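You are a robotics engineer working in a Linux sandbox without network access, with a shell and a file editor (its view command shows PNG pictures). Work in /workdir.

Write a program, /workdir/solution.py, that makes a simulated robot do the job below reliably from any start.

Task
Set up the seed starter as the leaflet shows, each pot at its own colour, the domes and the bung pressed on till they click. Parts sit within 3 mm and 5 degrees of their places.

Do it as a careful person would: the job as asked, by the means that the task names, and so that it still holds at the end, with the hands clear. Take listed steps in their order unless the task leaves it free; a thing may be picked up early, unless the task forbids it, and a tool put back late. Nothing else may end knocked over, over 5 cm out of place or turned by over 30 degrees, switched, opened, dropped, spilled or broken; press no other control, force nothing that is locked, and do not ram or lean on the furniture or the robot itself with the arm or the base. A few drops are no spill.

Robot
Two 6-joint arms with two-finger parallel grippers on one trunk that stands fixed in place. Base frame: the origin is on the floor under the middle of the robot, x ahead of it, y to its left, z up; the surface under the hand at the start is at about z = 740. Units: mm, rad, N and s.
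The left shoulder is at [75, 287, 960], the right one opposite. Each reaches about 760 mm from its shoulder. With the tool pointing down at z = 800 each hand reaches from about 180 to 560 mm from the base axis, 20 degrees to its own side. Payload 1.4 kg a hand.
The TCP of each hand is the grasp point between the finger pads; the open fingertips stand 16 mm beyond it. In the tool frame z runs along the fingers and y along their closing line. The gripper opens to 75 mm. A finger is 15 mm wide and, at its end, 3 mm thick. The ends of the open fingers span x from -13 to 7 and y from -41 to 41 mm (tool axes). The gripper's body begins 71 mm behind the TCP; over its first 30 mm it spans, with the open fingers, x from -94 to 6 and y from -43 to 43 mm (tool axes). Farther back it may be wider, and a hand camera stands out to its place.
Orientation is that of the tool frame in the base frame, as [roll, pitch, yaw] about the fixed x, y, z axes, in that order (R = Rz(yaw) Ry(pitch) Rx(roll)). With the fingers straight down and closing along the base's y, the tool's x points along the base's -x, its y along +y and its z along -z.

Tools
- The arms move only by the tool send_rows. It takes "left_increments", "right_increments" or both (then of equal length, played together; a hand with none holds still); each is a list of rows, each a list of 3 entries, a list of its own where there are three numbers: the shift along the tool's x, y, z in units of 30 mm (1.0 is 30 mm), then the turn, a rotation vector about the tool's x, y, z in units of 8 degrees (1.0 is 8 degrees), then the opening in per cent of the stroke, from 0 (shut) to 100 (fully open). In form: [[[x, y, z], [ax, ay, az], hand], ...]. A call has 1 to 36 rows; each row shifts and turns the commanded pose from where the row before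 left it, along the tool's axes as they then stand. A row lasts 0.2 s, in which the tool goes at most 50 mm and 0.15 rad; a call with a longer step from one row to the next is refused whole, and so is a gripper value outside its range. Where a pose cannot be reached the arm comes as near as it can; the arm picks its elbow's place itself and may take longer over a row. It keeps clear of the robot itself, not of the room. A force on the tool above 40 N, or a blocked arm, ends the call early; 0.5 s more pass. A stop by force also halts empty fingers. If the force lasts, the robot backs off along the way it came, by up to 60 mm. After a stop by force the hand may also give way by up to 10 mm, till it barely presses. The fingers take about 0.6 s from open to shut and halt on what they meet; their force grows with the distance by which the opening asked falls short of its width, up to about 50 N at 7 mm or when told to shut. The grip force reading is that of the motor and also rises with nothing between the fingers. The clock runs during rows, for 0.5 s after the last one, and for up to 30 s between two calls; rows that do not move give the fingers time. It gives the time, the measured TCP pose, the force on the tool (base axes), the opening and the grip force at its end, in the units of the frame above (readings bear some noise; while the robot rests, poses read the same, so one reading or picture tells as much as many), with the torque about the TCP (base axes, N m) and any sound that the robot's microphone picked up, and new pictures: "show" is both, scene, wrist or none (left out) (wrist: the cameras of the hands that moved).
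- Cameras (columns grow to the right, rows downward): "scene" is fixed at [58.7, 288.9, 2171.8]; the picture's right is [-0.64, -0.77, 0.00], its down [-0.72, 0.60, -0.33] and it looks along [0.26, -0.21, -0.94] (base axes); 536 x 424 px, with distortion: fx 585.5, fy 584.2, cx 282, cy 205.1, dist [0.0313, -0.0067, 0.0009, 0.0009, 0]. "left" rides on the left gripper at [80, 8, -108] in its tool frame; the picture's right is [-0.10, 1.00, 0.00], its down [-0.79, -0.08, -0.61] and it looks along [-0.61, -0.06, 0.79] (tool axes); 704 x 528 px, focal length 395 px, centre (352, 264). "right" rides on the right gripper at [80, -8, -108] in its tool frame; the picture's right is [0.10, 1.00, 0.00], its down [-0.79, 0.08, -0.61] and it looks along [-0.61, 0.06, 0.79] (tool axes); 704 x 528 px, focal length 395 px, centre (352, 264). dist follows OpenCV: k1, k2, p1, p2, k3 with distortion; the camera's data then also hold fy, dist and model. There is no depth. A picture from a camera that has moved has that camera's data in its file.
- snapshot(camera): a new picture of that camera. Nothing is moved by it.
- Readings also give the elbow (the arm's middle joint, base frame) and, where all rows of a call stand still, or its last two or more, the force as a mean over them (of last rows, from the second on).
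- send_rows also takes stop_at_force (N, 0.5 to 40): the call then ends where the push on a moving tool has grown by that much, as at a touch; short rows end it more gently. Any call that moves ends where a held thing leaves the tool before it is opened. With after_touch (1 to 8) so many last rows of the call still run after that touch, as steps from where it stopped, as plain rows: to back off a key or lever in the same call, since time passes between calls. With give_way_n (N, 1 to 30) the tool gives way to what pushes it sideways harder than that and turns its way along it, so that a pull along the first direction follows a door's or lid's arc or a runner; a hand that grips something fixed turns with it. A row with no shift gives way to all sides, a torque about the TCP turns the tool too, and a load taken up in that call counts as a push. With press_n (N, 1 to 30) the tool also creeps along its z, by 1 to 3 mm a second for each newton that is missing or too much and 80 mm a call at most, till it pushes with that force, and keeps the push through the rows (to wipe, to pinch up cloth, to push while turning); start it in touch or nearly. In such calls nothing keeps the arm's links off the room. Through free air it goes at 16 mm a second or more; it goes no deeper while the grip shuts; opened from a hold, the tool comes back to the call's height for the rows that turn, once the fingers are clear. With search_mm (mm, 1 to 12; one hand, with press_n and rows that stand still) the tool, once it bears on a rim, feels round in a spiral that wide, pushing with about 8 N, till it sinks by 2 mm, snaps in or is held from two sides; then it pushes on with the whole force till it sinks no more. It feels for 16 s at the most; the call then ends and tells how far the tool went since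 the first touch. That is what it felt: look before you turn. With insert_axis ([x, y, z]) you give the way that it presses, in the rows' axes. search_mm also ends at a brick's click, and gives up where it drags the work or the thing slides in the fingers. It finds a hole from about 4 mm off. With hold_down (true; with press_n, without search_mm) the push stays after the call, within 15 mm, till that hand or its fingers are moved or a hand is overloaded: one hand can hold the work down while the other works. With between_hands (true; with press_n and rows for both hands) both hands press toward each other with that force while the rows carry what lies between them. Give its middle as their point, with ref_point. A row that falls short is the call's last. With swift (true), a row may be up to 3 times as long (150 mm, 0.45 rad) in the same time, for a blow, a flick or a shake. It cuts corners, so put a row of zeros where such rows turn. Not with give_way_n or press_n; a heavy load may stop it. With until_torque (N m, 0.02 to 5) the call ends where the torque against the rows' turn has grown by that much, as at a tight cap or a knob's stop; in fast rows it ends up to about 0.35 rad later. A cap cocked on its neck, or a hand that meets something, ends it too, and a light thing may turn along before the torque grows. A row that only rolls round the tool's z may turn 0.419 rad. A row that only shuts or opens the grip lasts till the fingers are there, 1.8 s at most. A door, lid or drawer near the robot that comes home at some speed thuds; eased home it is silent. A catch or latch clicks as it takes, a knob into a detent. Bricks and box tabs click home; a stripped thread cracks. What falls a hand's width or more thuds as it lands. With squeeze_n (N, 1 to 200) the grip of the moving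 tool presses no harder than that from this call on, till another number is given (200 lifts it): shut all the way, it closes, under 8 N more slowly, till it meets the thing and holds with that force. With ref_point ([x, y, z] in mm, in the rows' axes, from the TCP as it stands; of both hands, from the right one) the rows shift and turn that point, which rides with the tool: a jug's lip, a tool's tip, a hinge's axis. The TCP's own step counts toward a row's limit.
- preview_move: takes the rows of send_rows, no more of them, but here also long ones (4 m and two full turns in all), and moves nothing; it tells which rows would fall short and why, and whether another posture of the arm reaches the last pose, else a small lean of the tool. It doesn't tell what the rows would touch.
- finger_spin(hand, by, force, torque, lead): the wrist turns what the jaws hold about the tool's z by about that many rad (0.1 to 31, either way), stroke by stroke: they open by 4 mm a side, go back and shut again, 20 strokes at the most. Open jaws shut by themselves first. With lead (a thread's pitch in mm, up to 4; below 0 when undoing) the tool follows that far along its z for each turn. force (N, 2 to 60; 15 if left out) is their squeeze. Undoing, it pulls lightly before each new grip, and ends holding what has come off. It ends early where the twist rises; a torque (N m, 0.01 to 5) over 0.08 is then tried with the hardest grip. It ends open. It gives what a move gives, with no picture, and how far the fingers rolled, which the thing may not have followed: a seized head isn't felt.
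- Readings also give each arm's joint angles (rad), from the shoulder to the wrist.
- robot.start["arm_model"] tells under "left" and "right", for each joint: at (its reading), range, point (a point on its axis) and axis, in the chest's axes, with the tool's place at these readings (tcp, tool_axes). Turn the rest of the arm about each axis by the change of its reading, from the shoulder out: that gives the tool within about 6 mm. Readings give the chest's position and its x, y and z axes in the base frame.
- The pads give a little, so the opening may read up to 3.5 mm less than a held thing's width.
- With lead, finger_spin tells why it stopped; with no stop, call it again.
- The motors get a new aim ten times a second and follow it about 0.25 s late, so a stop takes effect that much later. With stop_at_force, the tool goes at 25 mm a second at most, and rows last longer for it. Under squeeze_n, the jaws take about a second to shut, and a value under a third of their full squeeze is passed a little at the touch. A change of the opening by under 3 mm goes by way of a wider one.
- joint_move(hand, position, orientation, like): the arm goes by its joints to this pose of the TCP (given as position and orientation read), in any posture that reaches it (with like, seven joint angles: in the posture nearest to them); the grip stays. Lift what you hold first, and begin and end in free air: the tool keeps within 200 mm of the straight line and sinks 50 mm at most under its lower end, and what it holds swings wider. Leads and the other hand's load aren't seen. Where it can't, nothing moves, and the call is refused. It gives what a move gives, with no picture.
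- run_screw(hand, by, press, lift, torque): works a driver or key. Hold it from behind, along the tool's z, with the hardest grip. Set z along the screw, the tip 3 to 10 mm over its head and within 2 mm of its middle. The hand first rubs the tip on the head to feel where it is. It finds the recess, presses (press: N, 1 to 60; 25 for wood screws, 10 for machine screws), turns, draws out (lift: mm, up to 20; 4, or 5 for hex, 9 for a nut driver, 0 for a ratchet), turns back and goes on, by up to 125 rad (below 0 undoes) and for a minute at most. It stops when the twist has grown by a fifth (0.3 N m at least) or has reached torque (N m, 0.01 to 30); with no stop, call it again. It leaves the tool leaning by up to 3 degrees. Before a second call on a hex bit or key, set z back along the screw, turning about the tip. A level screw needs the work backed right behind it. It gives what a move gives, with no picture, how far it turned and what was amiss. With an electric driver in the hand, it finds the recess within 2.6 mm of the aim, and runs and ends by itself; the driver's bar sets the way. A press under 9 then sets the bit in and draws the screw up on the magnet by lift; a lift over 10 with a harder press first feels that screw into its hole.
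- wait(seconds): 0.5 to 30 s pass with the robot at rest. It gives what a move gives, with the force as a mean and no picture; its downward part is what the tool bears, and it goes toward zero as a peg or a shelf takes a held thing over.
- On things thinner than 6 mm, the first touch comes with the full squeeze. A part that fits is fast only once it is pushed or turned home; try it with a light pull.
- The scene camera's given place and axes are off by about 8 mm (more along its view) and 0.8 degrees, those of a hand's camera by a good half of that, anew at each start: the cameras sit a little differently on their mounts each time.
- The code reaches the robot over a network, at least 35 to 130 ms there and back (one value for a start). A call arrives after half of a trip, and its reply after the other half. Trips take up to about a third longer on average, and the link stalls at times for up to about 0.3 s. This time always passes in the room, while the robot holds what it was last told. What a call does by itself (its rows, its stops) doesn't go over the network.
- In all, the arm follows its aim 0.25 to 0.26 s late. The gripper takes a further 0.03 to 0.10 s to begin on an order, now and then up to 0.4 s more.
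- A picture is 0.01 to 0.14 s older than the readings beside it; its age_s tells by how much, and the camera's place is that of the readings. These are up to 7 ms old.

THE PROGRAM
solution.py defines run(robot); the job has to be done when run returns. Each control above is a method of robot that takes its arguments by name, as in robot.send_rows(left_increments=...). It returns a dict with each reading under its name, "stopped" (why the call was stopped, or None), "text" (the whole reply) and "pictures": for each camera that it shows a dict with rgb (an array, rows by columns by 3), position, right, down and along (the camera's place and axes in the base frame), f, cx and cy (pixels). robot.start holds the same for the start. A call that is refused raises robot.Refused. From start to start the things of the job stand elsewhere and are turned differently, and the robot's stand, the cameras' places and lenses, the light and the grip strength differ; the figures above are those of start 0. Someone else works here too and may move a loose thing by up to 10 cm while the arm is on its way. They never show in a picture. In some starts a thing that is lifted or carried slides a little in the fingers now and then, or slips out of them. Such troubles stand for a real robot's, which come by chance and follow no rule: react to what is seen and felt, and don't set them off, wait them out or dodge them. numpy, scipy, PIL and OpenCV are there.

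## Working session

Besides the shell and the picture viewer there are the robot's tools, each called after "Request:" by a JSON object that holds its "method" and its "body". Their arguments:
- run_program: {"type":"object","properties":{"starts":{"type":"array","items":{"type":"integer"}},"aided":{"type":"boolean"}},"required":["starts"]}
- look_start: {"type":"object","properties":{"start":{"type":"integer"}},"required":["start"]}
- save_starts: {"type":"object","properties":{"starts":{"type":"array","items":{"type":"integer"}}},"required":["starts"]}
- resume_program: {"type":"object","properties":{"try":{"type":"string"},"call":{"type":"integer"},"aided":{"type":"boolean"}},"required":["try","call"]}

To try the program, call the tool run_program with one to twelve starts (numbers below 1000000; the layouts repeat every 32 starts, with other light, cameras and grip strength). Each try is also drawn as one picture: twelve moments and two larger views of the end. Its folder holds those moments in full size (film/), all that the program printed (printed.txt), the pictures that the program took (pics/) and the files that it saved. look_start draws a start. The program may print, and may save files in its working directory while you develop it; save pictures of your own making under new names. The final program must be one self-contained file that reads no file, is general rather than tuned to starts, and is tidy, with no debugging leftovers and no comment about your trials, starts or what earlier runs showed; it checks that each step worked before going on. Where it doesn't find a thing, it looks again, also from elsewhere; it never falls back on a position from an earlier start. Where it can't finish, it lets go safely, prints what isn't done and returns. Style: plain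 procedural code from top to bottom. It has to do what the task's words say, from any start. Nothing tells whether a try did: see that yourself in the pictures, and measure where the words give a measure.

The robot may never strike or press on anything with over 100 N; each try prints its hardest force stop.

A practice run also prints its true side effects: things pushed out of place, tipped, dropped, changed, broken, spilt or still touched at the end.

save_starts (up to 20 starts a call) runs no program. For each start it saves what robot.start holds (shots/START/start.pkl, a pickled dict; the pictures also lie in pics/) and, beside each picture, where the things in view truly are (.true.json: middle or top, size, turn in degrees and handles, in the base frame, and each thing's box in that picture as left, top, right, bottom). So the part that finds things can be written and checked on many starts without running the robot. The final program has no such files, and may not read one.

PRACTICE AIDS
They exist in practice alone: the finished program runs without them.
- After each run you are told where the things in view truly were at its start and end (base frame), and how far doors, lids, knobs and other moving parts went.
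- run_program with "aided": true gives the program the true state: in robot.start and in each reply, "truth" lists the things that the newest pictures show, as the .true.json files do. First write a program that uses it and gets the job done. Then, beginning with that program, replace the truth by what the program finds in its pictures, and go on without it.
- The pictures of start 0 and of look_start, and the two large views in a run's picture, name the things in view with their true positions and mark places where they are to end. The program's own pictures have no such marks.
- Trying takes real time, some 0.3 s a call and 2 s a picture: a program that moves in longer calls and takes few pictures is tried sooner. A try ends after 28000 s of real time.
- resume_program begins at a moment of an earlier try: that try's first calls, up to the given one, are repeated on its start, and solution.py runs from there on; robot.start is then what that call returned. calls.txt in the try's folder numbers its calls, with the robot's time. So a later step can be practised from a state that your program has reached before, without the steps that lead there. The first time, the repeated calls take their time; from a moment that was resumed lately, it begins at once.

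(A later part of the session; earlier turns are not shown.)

```bash
cd /workdir && cat src/0* 2>/dev/null; cat src/17_arm* src/20_vision*
```

```text
# ---------------------------------------------------------------- the arms

HANDS = ("left", "right")
JOINTS = [0, 1, 3, 4, 5, 6]
MIDDLE_POSTURE = np.array([0, 0.75, 1.25, 1.1, 1.57, 0])
FRICTION_LAG = np.array([0.0042, 0.016, 0.009, 0.0095, 0.0085, 0.007])
JERK = np.array([0.0016, 0.0045, 0.006, 0.004, 0.0028, 0.0026])
STIFFNESS = np.array([80, 80, 80, 10, 10, 10]) * 1000.0
FINGERS_DOWN = np.diag([-1.0, 1.0, -1.0])


def leaning(heading, lean):
    """Tool axes with the fingers closing level and leaning from straight down towards the heading."""
    return turn(UP * heading) @ turn([0, -np.radians(lean), 0]) @ FINGERS_DOWN


def make_arm(start, hand):
    model = start["arm_model"][hand]
    chest = pose(start["chest position"], Rotation.from_matrix(np.transpose(start["chest axes"])).as_matrix())
    limits = np.array(model["range"])[JOINTS]
    tool = pose(model["tcp"], Rotation.from_matrix(np.transpose(model["tool_axes"])).as_matrix())
    arm = {"at": np.array(model["at"])[JOINTS], "points": carry(chest, np.array(model["point"])[JOINTS]),
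           "axes": unit(np.array(model["axis"])[JOINTS] @ chest[:3, :3].T), "tool": chest @ tool,
           "low": limits[:, 0] + [0.05, 0.05, 0.48, 0.05, 0.05, 0.05], "high": limits[:, 1] - 0.05,
           "errors": np.r_[np.zeros(9), np.radians([0.8, 0.3, 0.9])]}
    arm["middle"] = read_tool(arm, MIDDLE_POSTURE)[1][:3]
    return arm


def read_tool(arm, angles):
    """The tool's pose as the motors read it at these angles, and its twist for a turn of each joint."""
    chain, points, axes = np.eye(4), [], []
    for point, axis, step in zip(arm["points"], arm["axes"], turn(arm["axes"] * (angles - arm["at"])[:, None])):
        points.append(carry(chain, point))
        axes.append(chain[:3, :3] @ axis)
        chain = chain @ pose(point - step @ point, step)
    tool = chain @ arm["tool"]
    return tool, np.vstack([np.cross(axes, tool[:3, 3] - points).T, np.transpose(axes)])


def true_tool(arm, angles):
    """The same with the arm's errors (joint zeros, a shift, sag), and the tool's twist for each of those."""
    zeros, shift, sag = arm["errors"][:6], arm["errors"][6:9], arm["errors"][9:]
    levers = -read_tool(arm, angles)[1][2, 1:4] / 500
    tool, slopes = read_tool(arm, angles + zeros + np.r_[0, sag * levers, 0, 0])
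    by_error = np.hstack([slopes - np.vstack([arm["middle"], np.zeros((3, 6))]), np.eye(6)[:, :3], slopes[:, 1:4] * levers])
    return shifted(tool, shift - arm["middle"] @ zeros), slopes, by_error


def reachable(hand, target):
    """Whether the tool can stand at this pose with some bend left in the elbow."""
    angles, miss = solve_angles(hand["arm"], true_tool, target, MIDDLE_POSTURE)
    return miss < 1 and angles[2] > 0.62


def heading_to(hand, point):
    x, y = (point - hand["arm"]["points"][0])[:2]
    return np.arctan2(y, x)


def joint_step(slopes, miss, low, high):
    """The turns of the joints, within bounds, that take away most of a miss."""
    step, free = np.zeros(6), high > low
    while free.any():
        columns = slopes[:, free]
        step[free] = np.linalg.solve(columns.T @ columns + 9 * np.eye(free.sum()), columns.T @ (miss - slopes @ (step * ~free)))
        beyond = np.maximum(low - step, step - high)
        if beyond.max() <= 1e-9:
            break
        free[beyond.argmax()] = False
        step = np.clip(step, low, high)
    return step


def solve_angles(arm, model, target, angles, slack=0.0):
    """Joint angles that bring the tool to the target, and by how many mm they miss it."""
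    scale = np.array([1, 1, 1, 250, 250, 250])
    low, high = np.minimum(arm["low"] - slack, angles), np.maximum(arm["high"] + slack, angles)
    for _ in range(30):
        tool, slopes = model(arm, angles)[:2]
        miss = twist_between(tool, target) * scale
        step = joint_step(slopes * scale[:, None], miss, low - angles, high - angles)
        angles = angles + step * 0.3 / max(0.3, abs(step).max())
        if abs(step).max() < 1e-4:
            break
    return angles, norm(miss)

# ---------------------------------------------------------------- pictures

WOOD_TINT = np.array([0.19, -0.38])
COLOURLESS = ("light", "shade", "any")


def tint(rgb):
    """Red and blue against green, and brightness, all as logarithms."""
    logs = np.log(np.maximum(rgb, 0) + 8)
    return logs[..., 0] - logs[..., 1], logs[..., 2] - logs[..., 1], logs[..., 1]


def make_view(picture):
    """A picture made ready for measuring, with the camera's pose as the robot reads it."""
    rgb = np.asarray(picture["rgb"]).astype(np.float32)
    focal = np.array([picture["f"], picture.get("fy", picture["f"])])
    centre = np.array([picture["cx"], picture["cy"]]) - 0.5
    if picture.get("dist") is not None:
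        lens = np.array([[focal[0], 0, centre[0]], [0, focal[1], centre[1]], [0, 0, 1]])
        rgb = cv2.undistort(rgb, lens, np.asarray(picture["dist"], float))
    rgb = cv2.GaussianBlur(rgb, (0, 0), 0.6)
    red, blue, light = tint(rgb[::4, ::4])
    wood = (red > 0.06) & (red < 0.4) & (blue < -0.22) & (blue > -0.65)
    cast = np.zeros(2)
    if wood.mean() > 0.1:
        cast = np.clip([np.median(red[wood]), np.median(blue[wood])] - WOOD_TINT, -0.06, 0.06)
    axes = Rotation.from_matrix(np.column_stack([picture["right"], picture["down"], picture["along"]]))
    return {"rgb": rgb, "focal": focal, "centre": centre, "cast": cast, "maps": {},
            "light": np.percentile(light, 75), "camera": pose(picture["position"], axes.as_matrix())}


def likeness(colour, rgb, view):
    """How much these pixels look like a colour, from 0 to 1."""
    red, blue, light = tint(rgb)
    red, blue, light = red - view["cast"][0], blue - view["cast"][1], light - view["light"]
    tests = {"green": (-0.15 - red, 0.12 - blue, blue + 0.65),
             "blue": (-0.08 - red, blue - 0.1),
             "purple": (red - 0.06, blue - 0.08),
             "orange": (red - 0.37, -0.55 - blue),
             "red": (red - 0.42, blue + 0.55, 0.12 - blue),
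             "yellow": (0.27 - red, red + 0.15, -0.62 - blue),
             "brown": ((-0.42 - light) / 3, red + 0.06, 0.36 - red, blue + 0.4, 0.12 - blue),
             "pale": (blue - red + 0.36, red + 0.2, 0.2 - blue, (light + 1) / 3),
             "teal": (-0.01 - red, red + 0.25, 0.1 - blue),
             "black": ((-0.3 - light) / 3, 0.2 - red)}[colour]
    return np.prod([soft_step(test / 0.07) for test in tests], axis=0)


def contrast(colour, inner, outer, view):
    """How much two rows of pixels look like the inside and the outside of an edge of that colour."""
    if colour in COLOURLESS:
        step = tint(inner)[2] - tint(outer)[2]
        return np.clip({"light": step, "shade": -step, "any": abs(step)}[colour] / 0.2, 0, 1)
    inside, outside = likeness(colour, inner, view), likeness(colour, outer, view)
    faint = 0.3 * np.clip(np.log((inside + 1e-4) / (outside + 1e-4)), 0, 1)
    if colour == "pale":
        faint = np.maximum(faint, 0.3 * inside)
    return np.clip(1.5 * (inside - outside), faint, 1)


def project(view, points):
    local = carry(inv(view["camera"]), points)
    depth = np.maximum(local[..., 2], 1.0)
    return local[..., :2] / depth[..., None] * view["focal"] + view["centre"], depth


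def sample(image, pixels):
    pixels = np.asarray(pixels, np.float32)
    return cv2.remap(image, pixels[..., 0], pixels[..., 1], cv2.INTER_LINEAR, borderMode=cv2.BORDER_REPLICATE)


def in_picture(view, pixels, margin=4):
    return ((pixels > margin) & (pixels < np.array(view["rgb"].shape[1::-1]) - 1 - margin)).all(-1)


def outline(view, thing, others):
    """The visible edges of a thing: points, their colours and their outward normals in the picture."""
    eye = carry(inv(thing["pose"]), view["camera"][:3, 3])
    opaque = [body for body in thing["shape"] if "planes" in body and not body["clear"]]
    pieces = []
    for part in thing["shape"]:
        if part["colour"] is None:
            continue
        if "planes" in part:
            points, along, away = solid_outline(part, eye)
            probe, limit = points + 0.8 * away, np.inf
        else:
            points, along, away = mark_outline(part, eye)
            probe, limit = points + unit(eye - points), -np.inf if part["sunk"] else 1
        keep = np.ones(len(points), bool)
        for body in opaque:
            if body is not part:
                keep &= ray_hits(body, eye, probe) >= limit
        pieces.append((points[keep], along[keep], away[keep], np.full(keep.sum(), part["colour"], "U6")))
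    points, along, away, colours = (np.concatenate(column) for column in zip(*pieces))
    points, axes = carry(thing["pose"], points), thing["pose"][:3, :3]
    pixels, depth = project(view, points)
    tangent = project(view, points + along @ axes.T)[0] - pixels
    normals = unit(tangent[:, ::-1] * [1, -1])
    outward = ((project(view, points + away @ axes.T)[0] - pixels) * normals).sum(1)
    keep = in_picture(view, pixels) & (depth > 25) & (abs(outward) * depth > 0.12 * view["focal"][0])
    for other in others:
        if other is not thing and keep.any():
            back = inv(other["pose"])
            eye, local = carry(back, view["camera"][:3, 3]), carry(back, points)
            for body in other["shape"]:
                if "planes" in body and not body["clear"]:
                    keep &= ray_hits(body, eye, local) > 1 - 2.0 / depth
    return {"points": points[keep], "colours": colours[keep], "pixels": pixels[keep],
            "normals": (normals * np.sign(outward)[:, None])[keep],
            "weight": np.minimum(norm(tangent, axis=1)[keep] * 2.5 / 4, 1)}


def find_edges(view, edges, reach):
    """For each outline point the offset in pixels to the best edge of its colour, and that edge's strength."""
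    if not len(edges["points"]):
        return np.zeros(0), np.zeros(0)
    steps = np.arange(-reach - 2.5, reach + 2.6, 0.5)
    rgb = sample(view["rgb"], edges["pixels"][:, None] + steps[:, None] * edges["normals"][:, None])
    slope = norm(rgb[:, 2:] - rgb[:, :-2], axis=2)[:, 3:-3]
    before, middle, after = slope[:, :-2], slope[:, 1:-1], slope[:, 2:]
    score = np.zeros(middle.shape)
    for colour in set(edges["colours"]):
        rows = edges["colours"] == colour
        score[rows] = contrast(colour, rgb[rows, 1:-9], rgb[rows, 9:-1], view)
    score *= (middle >= before) & (middle > after)
    score *= middle / (middle + 8)
    steps = steps[5:-5]
    best = np.arange(len(score)), (score * (1 - 0.5 * (steps / reach) ** 2)).argmax(1)
    fine = (after[best] - before[best]) / (2 * (2 * middle[best] - before[best] - after[best]) + 1e-6)
    return steps[best[1]] + 0.5 * np.clip(fine, -0.5, 0.5), score[best]


def edge_slopes(view, edges, pivot):
    """Pixels that each edge point moves along its normal for a twist of the thing about the pivot."""
    local = carry(inv(view["camera"]), edges["points"])
    scaled = edges["normals"] * view["focal"] / local[:, 2:]
    push = np.c_[scaled, -(scaled * local[:, :2]).sum(1) / local[:, 2]] @ view["camera"][:3, :3].T
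    return np.c_[push, np.cross(edges["points"] - pivot, push)]
```

```bash
cd /workdir && cat src/25_world*
```

```text
# ---------------------------------------------------------------- what is known of the room
# Hands, cameras and parts are nodes of a tree. Each has a pose on its parent, and one Kalman filter holds
# the uncertainty of all these poses and of the arms' errors. Every picture refines them together.

PLAY = (1.2, 1.2, 1.2, 0.3, 0.3, 0.3)
ARM_SPREAD = np.r_[np.radians([1, 1.5, 1.5, 3, 3, 4]), 6, 6, 6, np.radians([0.5, 0.5, 0.5])]


def spread_of(spread):
    """A covariance from three spreads in mm and three in degrees."""
    return np.diag(np.r_[spread[:3], np.radians(spread[3:])] ** 2)


def new_states(world, covariance):
    first = len(world["cov"])
    world["cov"] = np.pad(world["cov"], (0, len(covariance)))
    world["cov"][first:, first:] = covariance
    return slice(first, len(world["cov"]))


def add_node(world, name, parent, local, spread, shape=(), kind=None):
    node = {"name": name, "parent": parent, "local": local, "shape": shape, "kind": kind, "support": 0.0,
            "seen": 0.0, "lost": False, "states": new_states(world, spread_of(spread))}
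    world["nodes"][name] = node
    refresh(world)
    return node


def refresh(world):
    """Work out every node's pose in the base frame."""
    def place(node):
        if "arm" in node:
            return node["model"][0] @ node["local"]
        return node["local"] if node["parent"] is None else place(node["parent"]) @ node["local"]

    for node in world["nodes"].values():
        if "arm" in node:
            node["model"] = true_tool(node["arm"], node["angles"])
    for node in world["nodes"].values():
        node["pose"] = place(node)


def twists(world, node):
    """The node's twist about the base's origin for a change of each state."""
    result = np.zeros((6, len(world["cov"])))
    while node is not None:
        about = np.eye(6)
        about[:3, 3:] = np.cross(np.eye(3), node["pose"][:3, 3])
        result[:, node["states"]] = about @ np.kron(np.eye(2), node["pose"][:3, :3])
        if "arm" in node:
            result[:, node["arm"]["states"]] = about @ node["model"][2]
        node = node["parent"]
    return result


def nudge(world, change):
    for node in world["nodes"].values():
        step = change[node["states"]]
        node["local"] = node["local"] @ pose(step[:3], turn(step[3:]))
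        if "arm" in node:
            node["arm"]["errors"] = node["arm"]["errors"] + change[node["arm"]["states"]]
    refresh(world)


def loosen(world, node, spread, pivot=(0, 0, 0)):
    """Allow that a node has shifted, and turned about a pivot, by so many mm and degrees along its own axes."""
    about = np.eye(6)
    about[:3, 3:] = np.cross(np.eye(3), pivot)
    world["cov"][node["states"], node["states"]] += about @ spread_of(spread) @ about.T


def remember(world):
    return world["cov"].copy(), [(entry, dict(entry)) for node in world["nodes"].values()
                                 for entry in (node, node.get("arm", node))]


def restore(world, memory):
    world["cov"] = memory[0].copy()
    for entry, values in memory[1]:
        entry.update(values)


def set_node(world, node, parent, place, spread):
    """Put a node on a parent at a pose in the base frame, and forget what was known of it."""
    node.update(parent=parent, local=place if parent is None else inv(parent["pose"]) @ place, lost=False)
    world["cov"][node["states"]] = world["cov"][:, node["states"]] = 0
    loosen(world, node, spread)
    refresh(world)


def parts_of(world):
    """The parts whose places are known."""
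    return [node for node in world["nodes"].values() if node["kind"] and not root_of(node)["lost"]]


def standing(world):
    return [part for part in parts_of(world) if "arm" not in root_of(part)]


def root_of(node):
    return node if node["parent"] is None else root_of(node["parent"])


def take_reply(world, reply):
    """Bring the hands up to date with a reply's readings."""
    world["reply"] = reply
    world["clicks"] += any(word in str(reply.get("heard")) for word in ("snap", "click"))
    for name in HANDS:
        hand = world["nodes"][name]
        reading = pose(reply[name + "_position"], Rotation.from_euler("xyz", reply[name + "_orientation"]).as_matrix())
        angles = np.array(reply[name + "_joint angles"])[JOINTS]
        tool, slopes = read_tool(hand["arm"], angles)
        trust = slopes.T * np.repeat([1 / 0.2, 1 / 0.001], 3) ** 2
        angles += np.linalg.solve(trust @ slopes + np.eye(6) / 0.0006 ** 2, trust @ twist_between(tool, reading))
        kept = np.exp(-np.sqrt(norm(angles - hand["angles"])))
        hand["local"] = pose(hand["local"][:3, 3] * kept, turn(turn_of(hand["local"][:3, :3]) * kept))
        world["cov"][hand["states"]] *= kept
        world["cov"][:, hand["states"]] *= kept
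        loosen(world, hand, np.multiply(PLAY, np.sqrt(1 - kept ** 2)))
        if abs(reply[name + "_opening"] - hand["opening"]) > 0.4:
            hand["opening"] = reply[name + "_opening"]
            hand["shape"] = gripper_shape(hand["opening"])
        hand["angles"], hand["reading"] = angles, reading
    refresh(world)


def make_world(robot):
    start = robot.start
    world = {"robot": robot, "nodes": {}, "cov": np.zeros((0, 0)), "clicks": 0}
    add_node(world, "scene camera", None, make_view(start["pictures"]["scene"])["camera"], (5, 5, 12, 0.6, 0.6, 0.6))
    for name, side in zip(HANDS, (1, -1)):
        hand = add_node(world, name, None, np.eye(4), PLAY)
        arm = make_arm(start, name)
        arm["states"] = new_states(world, np.diag(ARM_SPREAD ** 2))
        hand.update(arm=arm, angles=arm["at"], opening=-1.0, grip=100.0, side=side)
        axes = [[-0.0975 * side, -0.7869, -0.6093], [0.9952, -0.077 * side, -0.0598 * side], [0, -0.6122, 0.7907]]
        mount = pose((80, 8 * side, -108), Rotation.from_matrix(axes).as_matrix())
        hand["camera"] = add_node(world, name + " camera", hand, mount, (2.6, 2.6, 6.5, 0.3, 0.3, 0.3))
        hand["fingers"] = [add_node(world, f"{name} finger {way}", hand, np.eye(4), (0.1, 0.1, 0.1, 0, 0, 0),
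                                    finger_shape(way)) for way in (1, -1)]
    take_reply(world, start)
    for name in HANDS:
        world["nodes"][name]["aim"] = world["nodes"][name]["reading"]
    return world


# ---------------------------------------------------------------- measuring in pictures


def edges_of(world, view, node):
    view["camera"] = view["node"]["pose"]
    hiding = [world["nodes"][name] for name in HANDS] + parts_of(world) if node["kind"] else []
    return outline(view, node, hiding)


def state_slopes(world, view, node, edges):
    return edge_slopes(view, edges, np.zeros(3)) @ (twists(world, node) - twists(world, view["node"]))


def colour_map(view, colour):
    if colour not in view["maps"]:
        view["maps"][colour] = cv2.GaussianBlur(likeness(colour, view["rgb"], view).astype(np.float32), (0, 0), 1.2)
    return view["maps"][colour]


def region_score(view, edges, pixels, gap):
    """For each placing of an outline (rows of pixels), how well it has its colours inside and not outside."""
    total = np.zeros(len(pixels))
    for colour in set(edges["colours"]) - set(COLOURLESS):
        rows = edges["colours"] == colour
        image, step = colour_map(view, colour), gap * edges["normals"][rows]
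        drop = sample(image, pixels[:, rows] - step) - sample(image, pixels[:, rows] + step)
        total += np.maximum(drop, 0) @ edges["weight"][rows]
    return total


def grid(span, step):
    line = np.arange(-int(span / step), int(span / step) + 1) * step
    return np.stack(np.meshgrid(line, line), -1).reshape(-1, 2)


def rough_offsets(world, view, nodes):
    """Slide and roll the outlines of these nodes together, as far as they may be off, to where they fit best."""
    outlines = [edges_of(world, view, node) for node in nodes]
    slopes = np.vstack([state_slopes(world, view, node, edges) for node, edges in zip(nodes, outlines)])
    if len(slopes) < 10:
        return {}
    span = np.clip(3.5 * np.percentile(np.sqrt(((slopes @ world["cov"]) * slopes).sum(1)), 80), 8, 90)
    few = {key: np.concatenate([edges[key] for edges in outlines])[::len(slopes) // 400 + 1] for key in outlines[0]}
    centre = few["pixels"].mean(0)
    size = np.sqrt(((few["pixels"] - centre) ** 2).sum(1).mean())
    step = max(2, span / 22)
    shifts, best = grid(span, step), (0, np.eye(2), np.zeros(2))
    most = min(0.5 * span / size, 0.2)
    for roll in np.linspace(-most, most, 2 * min(int(most * size / step), 5) + 3):
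        rolled = turn(UP * roll)[:2, :2]
        scores = region_score(view, few, (few["pixels"] - centre) @ rolled.T + centre + shifts[:, None], step + 0.5)
        scores *= 1 - 0.15 * (shifts ** 2).sum(1) / span ** 2 - 0.05 * (roll / most) ** 2
        if scores.max() > best[0]:
            best = scores.max(), rolled, shifts[scores.argmax()]
    moves = [(edges["pixels"] - centre) @ (best[1] - np.eye(2)).T + best[2] for edges in outlines]
    return {node["name"]: (edges, (move * edges["normals"]).sum(1), edges["weight"] / 8)
            for node, edges, move in zip(nodes, outlines, moves)}


def fine_offsets(world, view, nodes, reach):
    """The offsets of these nodes' outlines to the nearest edges. Notes how much of each has an edge on it."""
    found = {}
    for node in nodes:
        edges = edges_of(world, view, node)
        offsets, strength = find_edges(view, edges, reach)
        node["seen"] = edges["weight"].sum()
        node["support"] = edges["weight"] @ ((strength > 0.12) & (abs(offsets) < 1.3)) / (node["seen"] + 1e-6)
        found[node["name"]] = edges, offsets, strength * edges["weight"] / (1 + (2.5 * offsets / reach) ** 2) / 1.5
    return found


def filter_step(world, view, found, moved):
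    """One Gauss-Newton step of the filter's update. Gives the whole change so far and the new covariance."""
    size = len(moved)
    information, pull = np.zeros((size, size)), np.zeros(size)
    for name, (edges, offsets, weight) in found.items():
        slopes = state_slopes(world, view, world["nodes"][name], edges)
        information += slopes.T @ (slopes * weight[:, None])
        pull += slopes.T @ (weight * offsets)
    covariance = np.linalg.solve(np.eye(size) + world["cov"] @ information, world["cov"])
    total = covariance @ (pull + information @ moved)
    nudge(world, total - moved)
    return total, (covariance + covariance.T) / 2


def fit(world, view, groups, rough=True, reaches=(7, 5, 4, 3, 2.5, 2, 2)):
    """Fit groups of nodes to a picture. Nodes whose outlines find too few edges are left out."""
    nodes = [node for group in groups for node in group]
    moved, found = np.zeros(len(world["cov"])), {}
    for group in groups:
        if group and rough:
            found.update(rough_offsets(world, view, group))
    moved, covariance = filter_step(world, view, found, moved)
    used = nodes
    for i, reach in enumerate(reaches):
        found = fine_offsets(world, view, used, reach)
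        used = [node for node in used if node["seen"] > 2 and (i < 3 or node["support"] > 0.3)]
        moved, covariance = filter_step(world, view, {node["name"]: found[node["name"]] for node in used}, moved)
    world["cov"] = covariance
    fine_offsets(world, view, nodes, 2)


def view_from(world, camera, picture):
    return {**make_view(picture), "node": camera, "camera": camera["pose"]}


def candidates(view, kind, area, count):
    """Places in an area (x0, x1, y0, y1) where a view from above shows a patch like that of this kind."""
    colour, height, radius = PATCHES[kind]
    x, y = np.meshgrid(np.arange(area[0], area[1], 2.0), np.arange(area[2], area[3], 2.0))
    pixels = project(view, np.dstack([x, y, 0 * x + BOARD + height]))[0]
    plan = sample(colour_map(view, colour), pixels) * in_picture(view, pixels)
    blob = cv2.GaussianBlur(plan, (0, 0), radius / 3) - 0.8 * cv2.GaussianBlur(plan, (0, 0), radius / 1.5)
    peaks = np.argwhere((blob >= cv2.dilate(blob, np.ones((11, 11)))) & (blob > 0.01))
    peaks = sorted(map(tuple, peaks), key=lambda peak: -blob[peak])[:count]
    return [np.array([x[peak], y[peak]]) for peak in peaks]


def search(world, view, kind, area):
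    """Poses at which a part of this kind seems to stand in the area, each with a score, the best first."""
    view["camera"] = view["node"]["pose"]
    large = kind in ("trough", "deck")
    hands = [world["nodes"][name] for name in HANDS]
    results = []
    for spot in candidates(view, kind, area, 4 if large else 10):
        place, yaw = np.r_[spot, TABLE if kind == "trough" else BOARD], 0.0
        stages = ((60, 5, 0.5, 13), (8, 1.5, 0.06, 9)) if large else ((30, 3, 0, 1), (5, 1, 0, 1))
        for span, step, swing, count in stages:
            shifts, options = np.pad(grid(span, step), ((0, 0), (0, 1))), []
            for angle in yaw + np.linspace(-swing, swing, count):
                edges = outline(view, {"shape": SHAPES[kind], "pose": upright(place, angle)}, hands)
                edges = {key: value[::len(value) // 150 + 1] for key, value in edges.items()}
                coloured = ~np.isin(edges["colours"], COLOURLESS)
                pixels, depth = project(view, edges["points"] + shifts[:, None])
                gap = max(1.5, 0.8 * step * view["focal"][0] / depth.mean()) if coloured.any() else 0
                scores = region_score(view, edges, pixels, gap) / (edges["weight"] @ coloured + 3)
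                options.append((scores.max(), angle, place + shifts[scores.argmax()]))
            score, yaw, place = max(options, key=lambda option: option[0])
        results.append((score, upright(place, yaw)))
    return sorted(results, key=lambda result: -result[0])
```

```bash
cd /workdir && cat src/30_motion*
```

```text
# ---------------------------------------------------------------- moving


def distance(a, b):
    """How far apart two poses are in mm, with a turn counted at a lever of 300 mm."""
    twist = twist_between(a, b)
    return max(norm(twist[:3]), 300 * norm(twist[3:]))


def line(a, b, pace):
    """Poses evenly spaced on the way from a to b."""
    count = max(1, int(np.ceil(distance(a, b) / pace)))
    return [twisted(a, twist_between(a, b) * (i + 1) / count, a[:3, 3]) for i in range(count)]


def reset_aim(world, hand):
    """After a call that was cut short, make the commanded pose a known one: the pose that is read."""
    name, reply, robot = hand["name"], world["reply"], world["robot"]
    hand["aim"] = hand["reading"]
    try:
        take_reply(world, robot.joint_move(hand=name, position=reply[name + "_position"], like=reply[name + "_joint angles"],
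                                           orientation=reply[name + "_orientation"]))
    except robot.Refused:
        pass


def send(world, hand, aims, **options):
    """Send the rows that take the commanded pose through these poses. Says whether they all ran."""
    rows, ends, before = [], [], hand["aim"]
    for aim in aims:
        for end in line(before, aim, 44):
            step = inv(before) @ end
            rows.append([(step[:3, 3] / 30).tolist(), (np.degrees(turn_of(step[:3, :3])) / 8).tolist(), hand["grip"]])
            ends.append(end)
            before = end
    for first in range(0, len(rows), 36):
        reply = world["robot"].send_rows(**{hand["name"] + "_increments": rows[first:first + 36]}, **options)
        take_reply(world, reply)
        hand["aim"] = ends[first:first + 36][-1]
        if reply["stopped"] or "commanded pose" in reply["text"] or "out of reach" in reply["text"]:
            reset_aim(world, hand)
            return False
    return True


def send_angles(world, hand, path, **options):
    arm = hand["arm"]
    return send(world, hand, [read_tool(arm, np.clip(angles, arm["low"] - 0.04, arm["high"] + 0.04))[0] for angles in path],
                **options)


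def lags(hand):
    """How far each joint is from its aim."""
    return solve_angles(hand["arm"], read_tool, hand["aim"], hand["angles"], slack=0.2)[0] - hand["angles"]


def friction(hand):
    """How far each joint trails its aim while it turns. At the shoulder this grows with the reach."""
    return FRICTION_LAG * [1, 0.4 - 0.6 * hand["model"][1][2, 1] / 500, 1, 1, 1, 1]


def learn_aim(hand, turned, way):
    """What friction does not explain of the joints' lag in free air is put down to the load and to drift
    of the commanded pose, and is allowed for from then on."""
    way = np.where(abs(turned) > 0.004, np.sign(turned), way)
    unexplained = abs(way) * np.clip(lags(hand) - way * friction(hand), -0.02, 0.02)
    hand["aim"] = read_tool(hand["arm"], hand["angles"] + lags(hand) - 0.35 * unexplained)[0]


def move(world, hand, targets, pace=30):
    """Move the tool along straight lines through true poses, and slow down at the end.
    Each joint is led by as much as its friction makes it trail."""
    path, places = [hand["angles"]], [hand["pose"]]
    for target in targets:
        places += line(places[-1], target, pace)
    places[-2:] = [*line(places[max(-3, -len(places))], places[-2], 16), *line(places[-2], places[-1], 8)]
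    for place in places[1:]:
        path.append(solve_angles(hand["arm"], true_tool, place @ inv(hand["local"]), path[-1])[0])
    way, aims = np.zeros(6), []
    for last, angles in zip(path, path[1:]):
        moving = (abs(angles - last) > 1e-4) & (abs(np.array(path) - last).max(0) > FRICTION_LAG / 4)
        way = np.where(moving, np.sign(angles - last), way)
        aims += [point + way * friction(hand) for point in ([angles] if aims else [last, angles])]
    check(send_angles(world, hand, aims), f"the {hand['name']} arm was stopped on its way")
    turned = path[-1] - path[max(-4, -len(path))]
    learn_aim(hand, np.zeros(6), way * (turned * way > 2 * FRICTION_LAG))


def ease(world, hand, thing, target, weights, free=True):
    """A short, exact move of the hand or of a thing in it. The weights tell how much each part of the twist
    matters. Joints stick and slip, so only those turn that gain more than their jerks lose."""
    arm, start, weights = hand["arm"], hand["angles"], np.array(weights, float)
    offset = inv(hand["model"][0]) @ thing["pose"]

    def improve(angles, used):
        tool, slopes = true_tool(arm, angles)[:2] if angles is not start else hand["model"][:2]
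        place = tool @ offset
        slopes = np.vstack([slopes[:3] + np.cross(slopes[3:].T, place[:3, 3] - tool[:3, 3]).T, slopes[3:]])
        slopes, miss = slopes * weights[:, None] * used, twist_between(place, target) * weights
        step = joint_step(slopes, miss, (np.minimum(arm["low"], start) - angles) * used,
                          (np.maximum(arm["high"], start) - angles) * used)
        jerks = norm(slopes, axis=0) * np.maximum(JERK, 2 * JERK - abs(step))
        return norm(miss - slopes @ step) ** 2 + jerks @ jerks, angles + step, used

    _, goal, used = min((improve(start, np.array(used)) for used in product((0, 1), repeat=6)), key=lambda option: option[0])
    if not used.any():
        return
    goal = improve(improve(goal, used)[1], used)[1]
    way = np.sign(goal - start)
    count = int(np.clip(distance(hand["model"][0], true_tool(arm, goal)[0]) / 3, 3, 14))
    aims = [start + way * friction(hand) + (goal - start) * i / count for i in range(count + 1)]
    if send_angles(world, hand, aims) and free:
        learn_aim(hand, hand["angles"] - start, way)


def bring(world, hand, thing, target, weights, tolerance, tries=4, free=True):
    """Ease a thing to a target until it is there."""
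    for _ in range(tries):
        if norm(twist_between(thing["pose"], target) * weights) < tolerance:
            break
        ease(world, hand, thing, target, weights, free)


def press(world, hand, point, first, last):
    """Push straight down at a point that rides on the tool, with a force that grows from first to last."""
    slopes = hand["model"][1]
    give = -(slopes[2] + np.cross(slopes[3:].T, point - hand["pose"][:3, 3])[:, 2]) / STIFFNESS
    forces = [*np.linspace(first, last, 2 + int(abs(last - first) / 2)), last, last]
    send_angles(world, hand, [hand["angles"] + give * force for force in forces])


def relax(world, hand):
    """Take the strain out of the joints, so that the tool presses on nothing."""
    send_angles(world, hand, [hand["angles"]])


def set_grip(world, hand, opening, **options):
    hand["grip"] = float(np.clip(100 * opening / STROKE, 0, 100))
    send(world, hand, [hand["aim"]] * 2, **options)


def travel(world, hand, target):
    """Take an empty hand to a pose, over the top of everything."""
    height = max([BOARD + 80] + [part["pose"][2, 3] + SIZES[part["kind"]][2] for part in standing(world)]) + 45
    ends = [shifted(end, UP * max(height - end[2, 3], 0)) for end in (hand["pose"], target)]
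    move(world, hand, [*ends, target])


def park(world, hand):
    rest = pose((270, 450 * hand["side"], 970), leaning(0.5 * hand["side"], 5))
    if distance(hand["pose"], rest) > 40:
        travel(world, hand, rest)


def other_hand(world, hand):
    return world["nodes"][HANDS[hand["side"] > 0]]
```

```bash
cd /workdir && cat src/35_look*
```

```text
# ---------------------------------------------------------------- looking

KIT = ("trough", "deck", *COLOURS, "bung", "block", "block", "block", "dome", "dome", "dome", "float")
WORK_AREA = (280, 720, -480, 600)


def take_view(world, hand=None):
    """A new picture from a hand's camera, or from the scene camera."""
    if hand is None:
        return view_from(world, world["nodes"]["scene camera"], world["robot"].snapshot(camera="scene")["pictures"]["scene"])
    send(world, hand, [hand["aim"]], show="wrist")
    return view_from(world, hand["camera"], world["reply"]["pictures"][hand["name"]])


def look(world, hand):
    """Take a picture with this hand and fit the parts to it, in groups that move together."""
    view = take_view(world, hand)
    still = standing(world)
    fit(world, view, [still] + [[part] for part in parts_of(world) if "arm" in root_of(part)])
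    return view


def shows(part, support=0.5):
    """Whether the last picture showed the part where it is taken to be."""
    return not root_of(part)["lost"] and part["seen"] > 6 and part["support"] > support


def view_pose(point, heading, lean, away, below, aside=0.0):
    """A tool pose whose camera sees a point from some way off, some degrees below the picture's middle."""
    axes = leaning(heading + aside, lean)
    down = np.radians(52.3 - lean + below)
    eye = point - away * np.array([np.cos(heading) * np.cos(down), np.sin(heading) * np.cos(down), -np.sin(down)])
    return pose(eye - axes @ [80, 0, -108], axes)


def look_at(world, hand, point, swing=0.0, away=370):
    """Look at a point from above and from the hand's own side."""
    targets = [view_pose(point, heading_to(hand, point) + swing, lean, away, 14) for lean in range(15, 45, 5)]
    travel(world, hand, next((target for target in targets if reachable(hand, target)), targets[-1]))
    return look(world, hand)


def learn_camera(world, hand):
    """Find how a hand's camera sits on its mount from the edges of the open fingers over the bare table."""
    for x, y in ((330, 130), (300, 220), (330, 60)):
        move(world, hand, [pose((x, y * hand["side"], 900), leaning(-0.5 * hand["side"], -10))])
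        loosen(world, hand["camera"], (2, 2, 4, 0, 0, 0))
        fit(world, take_view(world, hand), [[finger] for finger in hand["fingers"]])
        if min(finger["support"] for finger in hand["fingers"]) > 0.7:
            break


def overlap(kind, place, other):
    """Whether a part of this kind at this pose would stand where another part is."""
    (small, small_place), (large, large_place) = sorted([(kind, place), (other["kind"], other["pose"])],
                                                        key=lambda pair: SIZES[pair[0]][1])
    offset = (inv(large_place) @ small_place)[:2, 3]
    return (abs(offset) < np.add(SIZES[large][:2], 0.4 * SIZES[small][0])).all()


def free_places(world, view, part, area):
    """Where in an area a picture seems to show this part, clear of the others, the likeliest place first."""
    others = [other for other in standing(world) if root_of(other) is not part]
    return [place for score, place in search(world, view, part["kind"], area)
            if score > 0.2 and not any(overlap(part["kind"], place, other) for other in others)]


def suppose(world, part, place, across, up):
    set_node(world, part, None, place, (across, across, up, 0.1, 0.1, 5 if SIZES[part["kind"]][1] > 100 else 0))


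def find_in(world, view, part):
    """Search a hand's picture for a part that is not where it was. Says whether it is found."""
    memory = remember(world)
    for place in free_places(world, view, part, WORK_AREA)[:3]:
        suppose(world, part, place, 10, 5)
        fit(world, view, [[part]], rough=False)
        if shows(part, 0.62) and abs(part["pose"][2, 3] - (TABLE + BOARD) / 2) < 12:
            return True
        restore(world, memory)
    return False


def locate(world, hand, part):
    """Make sure where a loose part is: look where it was, then from other sides, then all over the table."""
    last = part["pose"][:3, 3] + UP * 20
    for swing in (0, 0.45, -0.45):
        view = look_at(world, hand, last, swing)
        if shows(part, 0.6) or find_in(world, view, part):
            return
    part["lost"] = True
    park(world, hand)
    park(world, other_hand(world, hand))
    hints = [place[:2, 3] for place in free_places(world, take_view(world), part, WORK_AREA)[:2]]
    for x, y in hints + [(x, y * hand["side"]) for x in (420, 580) for y in (400, 200, 0)]:
        if find_in(world, look_at(world, hand, np.array([x, y, BOARD + 20])), part):
            return
    raise Trouble(f"the {part['kind']} is not to be found")


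def survey(world):
    """Find the parts roughly in the scene camera's picture, then closely with each hand's camera."""
    view = take_view(world)
    for i, kind in enumerate(KIT):
        name = f"{kind} {KIT[:i + 1].count(kind)}" if KIT.count(kind) > 1 else kind
        part = add_node(world, name, None, upright((500, 0, BOARD)), np.zeros(6), SHAPES[kind], kind)
        part["lost"] = True
        for place in free_places(world, view, part, WORK_AREA)[:1]:
            suppose(world, part, place, 50, 0.3)
    fit(world, view, [parts_of(world)], rough=False, reaches=(3, 2.5, 2, 2, 2))
    for name in HANDS:
        hand = world["nodes"][name]
        for y in (40 + 280 * hand["side"], 50 + 60 * hand["side"]):
            look_at(world, hand, np.array([520, y, BOARD + 20]))
        park(world, hand)


def read_labels(world, hand):
    """The colour of the label behind each of the deck's pot holes."""
    deck = world["nodes"]["deck"]
    for swing in (0, 0.4, -0.4):
        view = look_at(world, hand, carry(deck["pose"], [0, 29, 15]), swing, 330)
        if not shows(deck):
            locate(world, hand, deck)
            continue
        order = []
        for _, y in POT_HOLES:
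            points = carry(deck["pose"], [[45, y + across, z] for across in range(-22, 23, 4) for z in (11, 14, 20, 23)])
            shares = {colour: sample(colour_map(view, colour), project(view, points[None])[0]).mean() for colour in COLOURS}
            order += [colour for colour in COLOURS if shares[colour] > max(0.1, 0.7 * sum(shares.values()))]
        if sorted(order) == sorted(COLOURS):
            return order
    raise Trouble("the deck's labels cannot be read")
```

```bash
cd /workdir && cat src/40_handle* src/50_main*
```

```text
# ---------------------------------------------------------------- taking and placing

# For each kind: the hand; the spot that it takes, at the height of the fingertips; the width there;
# the opening on the way there and on letting go; and the squeeze.
GRIPS = {"float": ("right", (0, 0, 45), 7.8, 50, 30, 25),
         "deck": ("left", (-8, -4, 0.3), 19, 42, 36, 200),
         "block": ("right", (0, 0, 46.5), 41.6, 70, 58, 6),
         "dome": ("right", (0, 0, 51.5), 15.6, 50, 40, 200),
         "bung": ("right", (0, 0, 12.5), 23.2, 55, 36, 200),
         **{colour: ("left", (0, 0, 37), 49.4, 75, 62, 20) for colour in COLOURS}}
# For each kind: the heights over its seat at which it enters something, each with the miss allowed there.
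GATES = {"float": ((RING_TOP - TROUGH_FLOOR, 1.3),), "block": ((POT_RIM - POT_FLOOR, 2.5),), "bung": ((8, 1.3),),
         "deck": ((TROUGH_FLOOR + 78 - DECK_SEAT, 2.0), (TROUGH_RIM - DECK_SEAT, 1.5)),
         "dome": ((POT_FLOOR + 57 - DOME_SEAT, 3.0), (POT_RIM - DOME_SEAT, 1.8)),
         **{colour: ((30, 2.5),) for colour in COLOURS}}
PAD = np.array([0.0, 0.0, 10.0])


def weights_for(kind, height):
    """How much a miss counts along x, y and z, and a turn about them, for a part of this kind."""
    return np.array([1, 1, height, 130, 60, 110] if kind == "deck" else [1, 1, height, 35, 35, 3])


def grip_pose(kind, lean):
    """The pose of the tool on a part that it takes at this lean."""
    axes = leaning(0, lean)
    return pose(GRIPS[kind][1] + UP * (axes @ (PAD - FINGER_CORNER))[2] - axes @ PAD, axes)


def bodies_of(world, without):
    """The solid bodies of the parts that stand, each with its part's pose."""
    return [(body, part["pose"]) for part in standing(world) if part is not without
            for body in part["shape"] if "planes" in body]


def crowding(world, tool, opening, part):
    """How badly the gripper at this pose would crowd the other parts."""
    corners = np.array([[6, 0, 17], [6, 3, 17], [-8, 0, 15], [-8, 3, 15], [6, 8, -10], [-31, 8, -10], [-31, 0, -10],
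                        [6, 23, -48], [-54, 23, -40], [-54, 0, -40]], float) + [0, opening / 2, 0]
    corners = np.vstack([corners, [[x, 48, -58] for x in (8, -40, -94)], [[x, 20, z] for x in (60, 100) for z in (-90, -125)]])
    corners = np.vstack([corners, (corners[2:] + corners[:-2]) / 2])
    points = carry(tool, np.vstack([corners, corners * [1, -1, 1]]))
    gaps = [(carry(inv(place), points) @ body["planes"][:, :3].T + body["planes"][:, 3]).max(1).min()
            for body, place in bodies_of(world, part) if body["reach"] < 120]
    return (np.maximum(10 - np.array(gaps), 0) ** 2).sum()


def best_yaw(world, hand, part, place, grip, opening, height):
    """The cost and the best turn of a part at a place for a hand that has it in this grip, or None if it is
    out of reach there or at that height above. The deck's turn is given."""
    direct = heading_to(hand, place[:3, 3])
    options = []
    for yaw in [yaw_of(place)] if part["kind"] == "deck" else direct + np.linspace(-0.6, 0.6, 9):
        tool = upright(place[:3, 3], yaw) @ grip
        options.append((crowding(world, tool, opening, part) + 40 * (yaw - direct) ** 2, yaw, tool))
    for cost, yaw, tool in sorted(options, key=lambda option: option[0])[:3]:
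        if reachable(hand, shifted(tool, UP * (height - place[2, 3]))) and reachable(hand, tool):
            return cost, yaw
    return None


def headroom(world, start, end, part):
    """The height at which a part's foot passes over everything on the straight way between two points."""
    tops = [BOARD, start[2], end[2]]
    for body, place in bodies_of(world, part):
        centre = carry(place, body["centre"])
        along = np.clip((centre - start)[:2] @ (end - start)[:2] / (norm((end - start)[:2]) ** 2 + 1), 0, 1)
        if norm((start + along * (end - start) - centre)[:2]) < body["reach"] + SIZES[part["kind"]][1] + 25:
            tops.append(centre[2] + (body["profile"][-1, 1] - body["profile"][0, 1]) / 2)
    return max(tops) + 24


def holds(world, hand, part):
    return -4.5 < hand["opening"] - GRIPS[part["kind"]][2] < 3 and world["reply"][hand["name"] + "_grip_force"] > 2


def has_helper(kind):
    """Whether the other hand's camera watches a part of this kind go in. Pots have room enough without."""
    return kind not in COLOURS


def place_helper(world, helper, kind, seat):
    """Set the idle hand where its camera sees the seat from the side, or out of the way."""
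    point = carry(seat, [0, -80 * (kind == "deck"), GATES[kind][-1][0]])
    target = view_pose(point, -0.9 * helper["side"], 25, 340, 18, -0.2 * helper["side"])
    if not has_helper(kind):
        park(world, helper)
    elif distance(helper["pose"], target) > 45:
        travel(world, helper, target)


def choose_grip(world, hand, part, seat):
    """The grip with the least lean that reaches both the part and its seat, and the part's turn for it."""
    kind, options = part["kind"], []
    height = headroom(world, part["pose"][:3, 3], seat[:3, 3], part)
    for lean in range(16, 62, 3):
        grip = grip_pose(kind, lean)
        there = best_yaw(world, hand, part, seat, grip, GRIPS[kind][4], height)
        here = there and best_yaw(world, hand, part, part["pose"], grip, GRIPS[kind][3], height - 10)
        if here:
            options.append((here[0] + there[0] + 2 * lean, lean, here[1]))
            if here[0] + there[0] < 10 or len(options) > 3:
                break
    check(options, f"the {kind} is out of reach")
    return min(options)[1:]


def look_at_held(world, hand, part, cameras):
    """Measure how the held part sits in the fingers and stands to the rest, with these hands' cameras."""
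    check(holds(world, hand, part), f"the {part['kind']} has slipped out")
    flat, pivot = part["kind"] == "deck", GRIPS[part["kind"]][1]
    loosen(world, part, (0.7, 0.5, 0.7, 1.5, 1.5, flat), pivot)
    for camera in cameras:
        view = look(world, camera)
        if camera is hand and not shows(part, 0.65):
            loosen(world, part, (4, 1, 4, 5, 10, 4 * flat), pivot)
            fit(world, view, [[part]])
            check(shows(part, 0.4), f"the {part['kind']} is not seen in the fingers")


def pick(world, hand, part, seat):
    """Take a part so that it can be put in its seat, and lift it."""
    kind, helper = part["kind"], other_hand(world, hand)
    _, spot, _, opening, _, squeeze = GRIPS[kind]
    lean, yaw = choose_grip(world, hand, part, seat)

    def place():
        return upright(part["pose"][:3, 3], yaw_of(part["pose"]) if kind == "deck" else yaw)

    def target(rise):
        return shifted(place() @ grip_pose(kind, lean), UP * rise)

    def confirm():
        view = look(world, hand)
        if not shows(part):
            part["lost"] = not find_in(world, view, part)
            raise Trouble(f"the {kind} is not where it was")

    top = max(SIZES[kind][2] - spot[2], 10) * (kind != "deck")
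    hand["grip"] = 100 * opening / STROKE
    if norm((helper["pose"] - target(0))[:2, 3]) < 220:
        park(world, helper)
    travel(world, hand, target(top + 50))
    if part["parent"] is None:
        place_helper(world, helper, kind, seat)
    confirm()
    move(world, hand, [target(top + 18)], pace=15)
    confirm()
    bring(world, hand, hand, target(top + 8), weights_for(kind, 0.1), 3)
    bring(world, hand, hand, target(0), weights_for(kind, 0.8), 1.8, free=kind != "deck")
    confirm()
    bring(world, hand, hand, target(0), weights_for(kind, 0.8), 1.8, free=kind != "deck")
    relax(world, hand)
    set_grip(world, hand, 0, squeeze_n=squeeze)
    check(holds(world, hand, part), f"the fingers missed the {kind}")
    part["home"] = place() if part["parent"] is None else part["home"]
    set_node(world, part, hand, place(), (1.2, 2, 0.7, 1, 1, 2 * (kind == "deck")))
    move(world, hand, [shifted(hand["pose"], UP * 30)], pace=8)
    look_at_held(world, hand, part, [hand])


def carry_over(world, hand, part, goal):
    """Carry the held part upright over everything to above a pose. Gives the part's turn there."""
    height = headroom(world, part["pose"][:3, 3], goal[:3, 3], part)
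    best = best_yaw(world, hand, part, goal, inv(part["local"]), GRIPS[part["kind"]][4], height)
    yaw = best[1] if best else yaw_of(goal) if part["kind"] == "deck" else heading_to(hand, goal[:3, 3])
    ends = [upright([*part["pose"][:2, 3], height], yaw_of(part["pose"])), upright([*goal[:2, 3], height], yaw)]
    move(world, hand, [end @ inv(part["local"]) for end in ends], pace=22)
    return yaw


def insert(world, hand, part, holder, spot):
    """Carry the held part over its seat and let it down into it, all the way."""
    kind = part["kind"]
    cameras = [hand, other_hand(world, hand)] if has_helper(kind) else [hand]

    def target(rise):
        place = holder["pose"] @ pose(spot + UP * rise)
        return place if kind == "deck" else upright(place[:3, 3], yaw)

    def rise():
        return (part["pose"] - target(0))[2, 3]

    def enters(gate):
        for _ in range(3):
            ease(world, hand, part, target(gate - 7), weights_for(kind, 0.3), free=False)
            if rise() < gate - 3.5:
                return True
        return False

    yaw = carry_over(world, hand, part, holder["pose"] @ pose(spot))
    look_at_held(world, hand, part, cameras)
    for gate, allowed in GATES[kind]:
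        for attempt in range(6):
            if rise() > gate + 35:
                move(world, hand, [target(gate + 20) @ inv(part["local"])], pace=12)
            if attempt:
                ease(world, hand, part, shifted(part["pose"], UP * 8), weights_for(kind, 1), free=False)
            bring(world, hand, part, target(gate + 6), weights_for(kind, 0.3), allowed + 1)
            if attempt or allowed < 2.5:
                look_at_held(world, hand, part, cameras)
            bring(world, hand, part, target(gate + 6), weights_for(kind, 0.2), allowed)
            if enters(gate):
                break
        else:
            raise Trouble(f"the {kind} does not go in")
    for _ in range(4):
        if rise() > 1.5:
            ease(world, hand, part, target(max(rise() - 22, -2)), weights_for(kind, 0.5), free=False)
    check(holds(world, hand, part), f"the {kind} has slipped out")


def press_home(world, hand, part, clicks):
    """Press the held part down, harder and harder until a click is heard."""
    force = 0
    while force < 22 and (world["clicks"] == clicks or not force):
        press(world, hand, part["pose"][:3, 3], force, force + 4)
        force += 4
    press(world, hand, part["pose"][:3, 3], force, 0)


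def let_go(world, hand, part, holder):
    relax(world, hand)
    set_grip(world, hand, GRIPS[part["kind"]][4])
    set_node(world, part, holder, part["pose"], (1.5, 1.5, 2, 2, 2, part["kind"] == "deck"))
    ease(world, hand, hand, shifted(hand["pose"], UP * 20), weights_for(part["kind"], 0.3))
    move(world, hand, [shifted(hand["pose"], UP * 25)], pace=15)


def seated(part, holder, spot):
    offset = inv(holder["pose"] @ pose(spot)) @ part["pose"]
    return norm(offset[:2, 3]) < 3.5 and abs(offset[2, 3]) < 2.5 and lean_of(offset) < 4


# ---------------------------------------------------------------- the job


def next_part(world, kind, holder):
    """The loose part of this kind that is nearest to where it is to go."""
    loose = [node for node in world["nodes"].values() if node["kind"] == kind and node["parent"] is None]
    return min(loose, key=lambda part: (part["lost"], norm((part["pose"] - holder["pose"])[:2, 3])))


def get_clear(world, hand, part):
    """After a trouble, keep hold of what is held; otherwise open the hand and lift it clear."""
    if part["parent"] is hand and holds(world, hand, part):
        return
    if part["parent"] is hand:
        set_node(world, part, None, upright([*part["pose"][:2, 3], BOARD]), np.zeros(6))
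        part["lost"] = True
    relax(world, hand)
    if hand["grip"] == 0:
        set_grip(world, hand, GRIPS[part["kind"]][3])


def fit_part(world, kind, holder, spot):
    """Put one part of this kind in its seat on the holder, and see that it sits there."""
    hand, part, spot = world["nodes"][GRIPS[kind][0]], next_part(world, kind, holder), np.array(spot, float)
    for _ in range(6):
        try:
            if part["lost"]:
                locate(world, hand, part)
            if part["parent"] is not hand:
                pick(world, hand, part, holder["pose"] @ pose(spot))
            clicks = world["clicks"]
            insert(world, hand, part, holder, spot)
            if kind in ("dome", "bung"):
                press_home(world, hand, part, clicks)
            let_go(world, hand, part, holder)
            under = holder
            while under is not None:
                loosen(world, under, (0.7, 0.7, 0.1, 0.1, 0.1, 0.2))
                under = under["parent"]
            look(world, hand)
            if has_helper(kind):
                look(world, other_hand(world, hand))
            check(seated(part, holder, spot), f"the {kind} does not sit right")
            check(kind not in ("dome", "bung") or world["clicks"] > clicks, f"the {kind} did not click")
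            return
        except Trouble as trouble:
            print(f"Trying again: {trouble}.")
            get_clear(world, hand, part)
    raise Trouble(f"the {kind} could not be put in")


def run(robot):
    world = make_world(robot)
    nodes = world["nodes"]
    try:
        for name in HANDS:
            learn_camera(world, nodes[name])
            park(world, nodes[name])
        survey(world)
        colours = read_labels(world, nodes["left"])
        fit_part(world, "float", nodes["trough"], (*STEM_HOLE, TROUGH_FLOOR))
        fit_part(world, "deck", nodes["trough"], (0, 0, DECK_SEAT))
        for colour, hole in zip(colours, POT_HOLES):
            fit_part(world, colour, nodes["deck"], (*hole, POT_SEAT))
        for kind, height in (("block", POT_FLOOR), ("dome", DOME_SEAT)):
            for colour in colours:
                fit_part(world, kind, nodes[colour], (0, 0, height))
        fit_part(world, "bung", nodes["deck"], (*FILLER_HOLE, BUNG_SEAT))
        print("The seed starter is set up.")
    except Trouble as trouble:
        print(f"Not done: {trouble}.")
    for name in HANDS:
        park(world, nodes[name])
```

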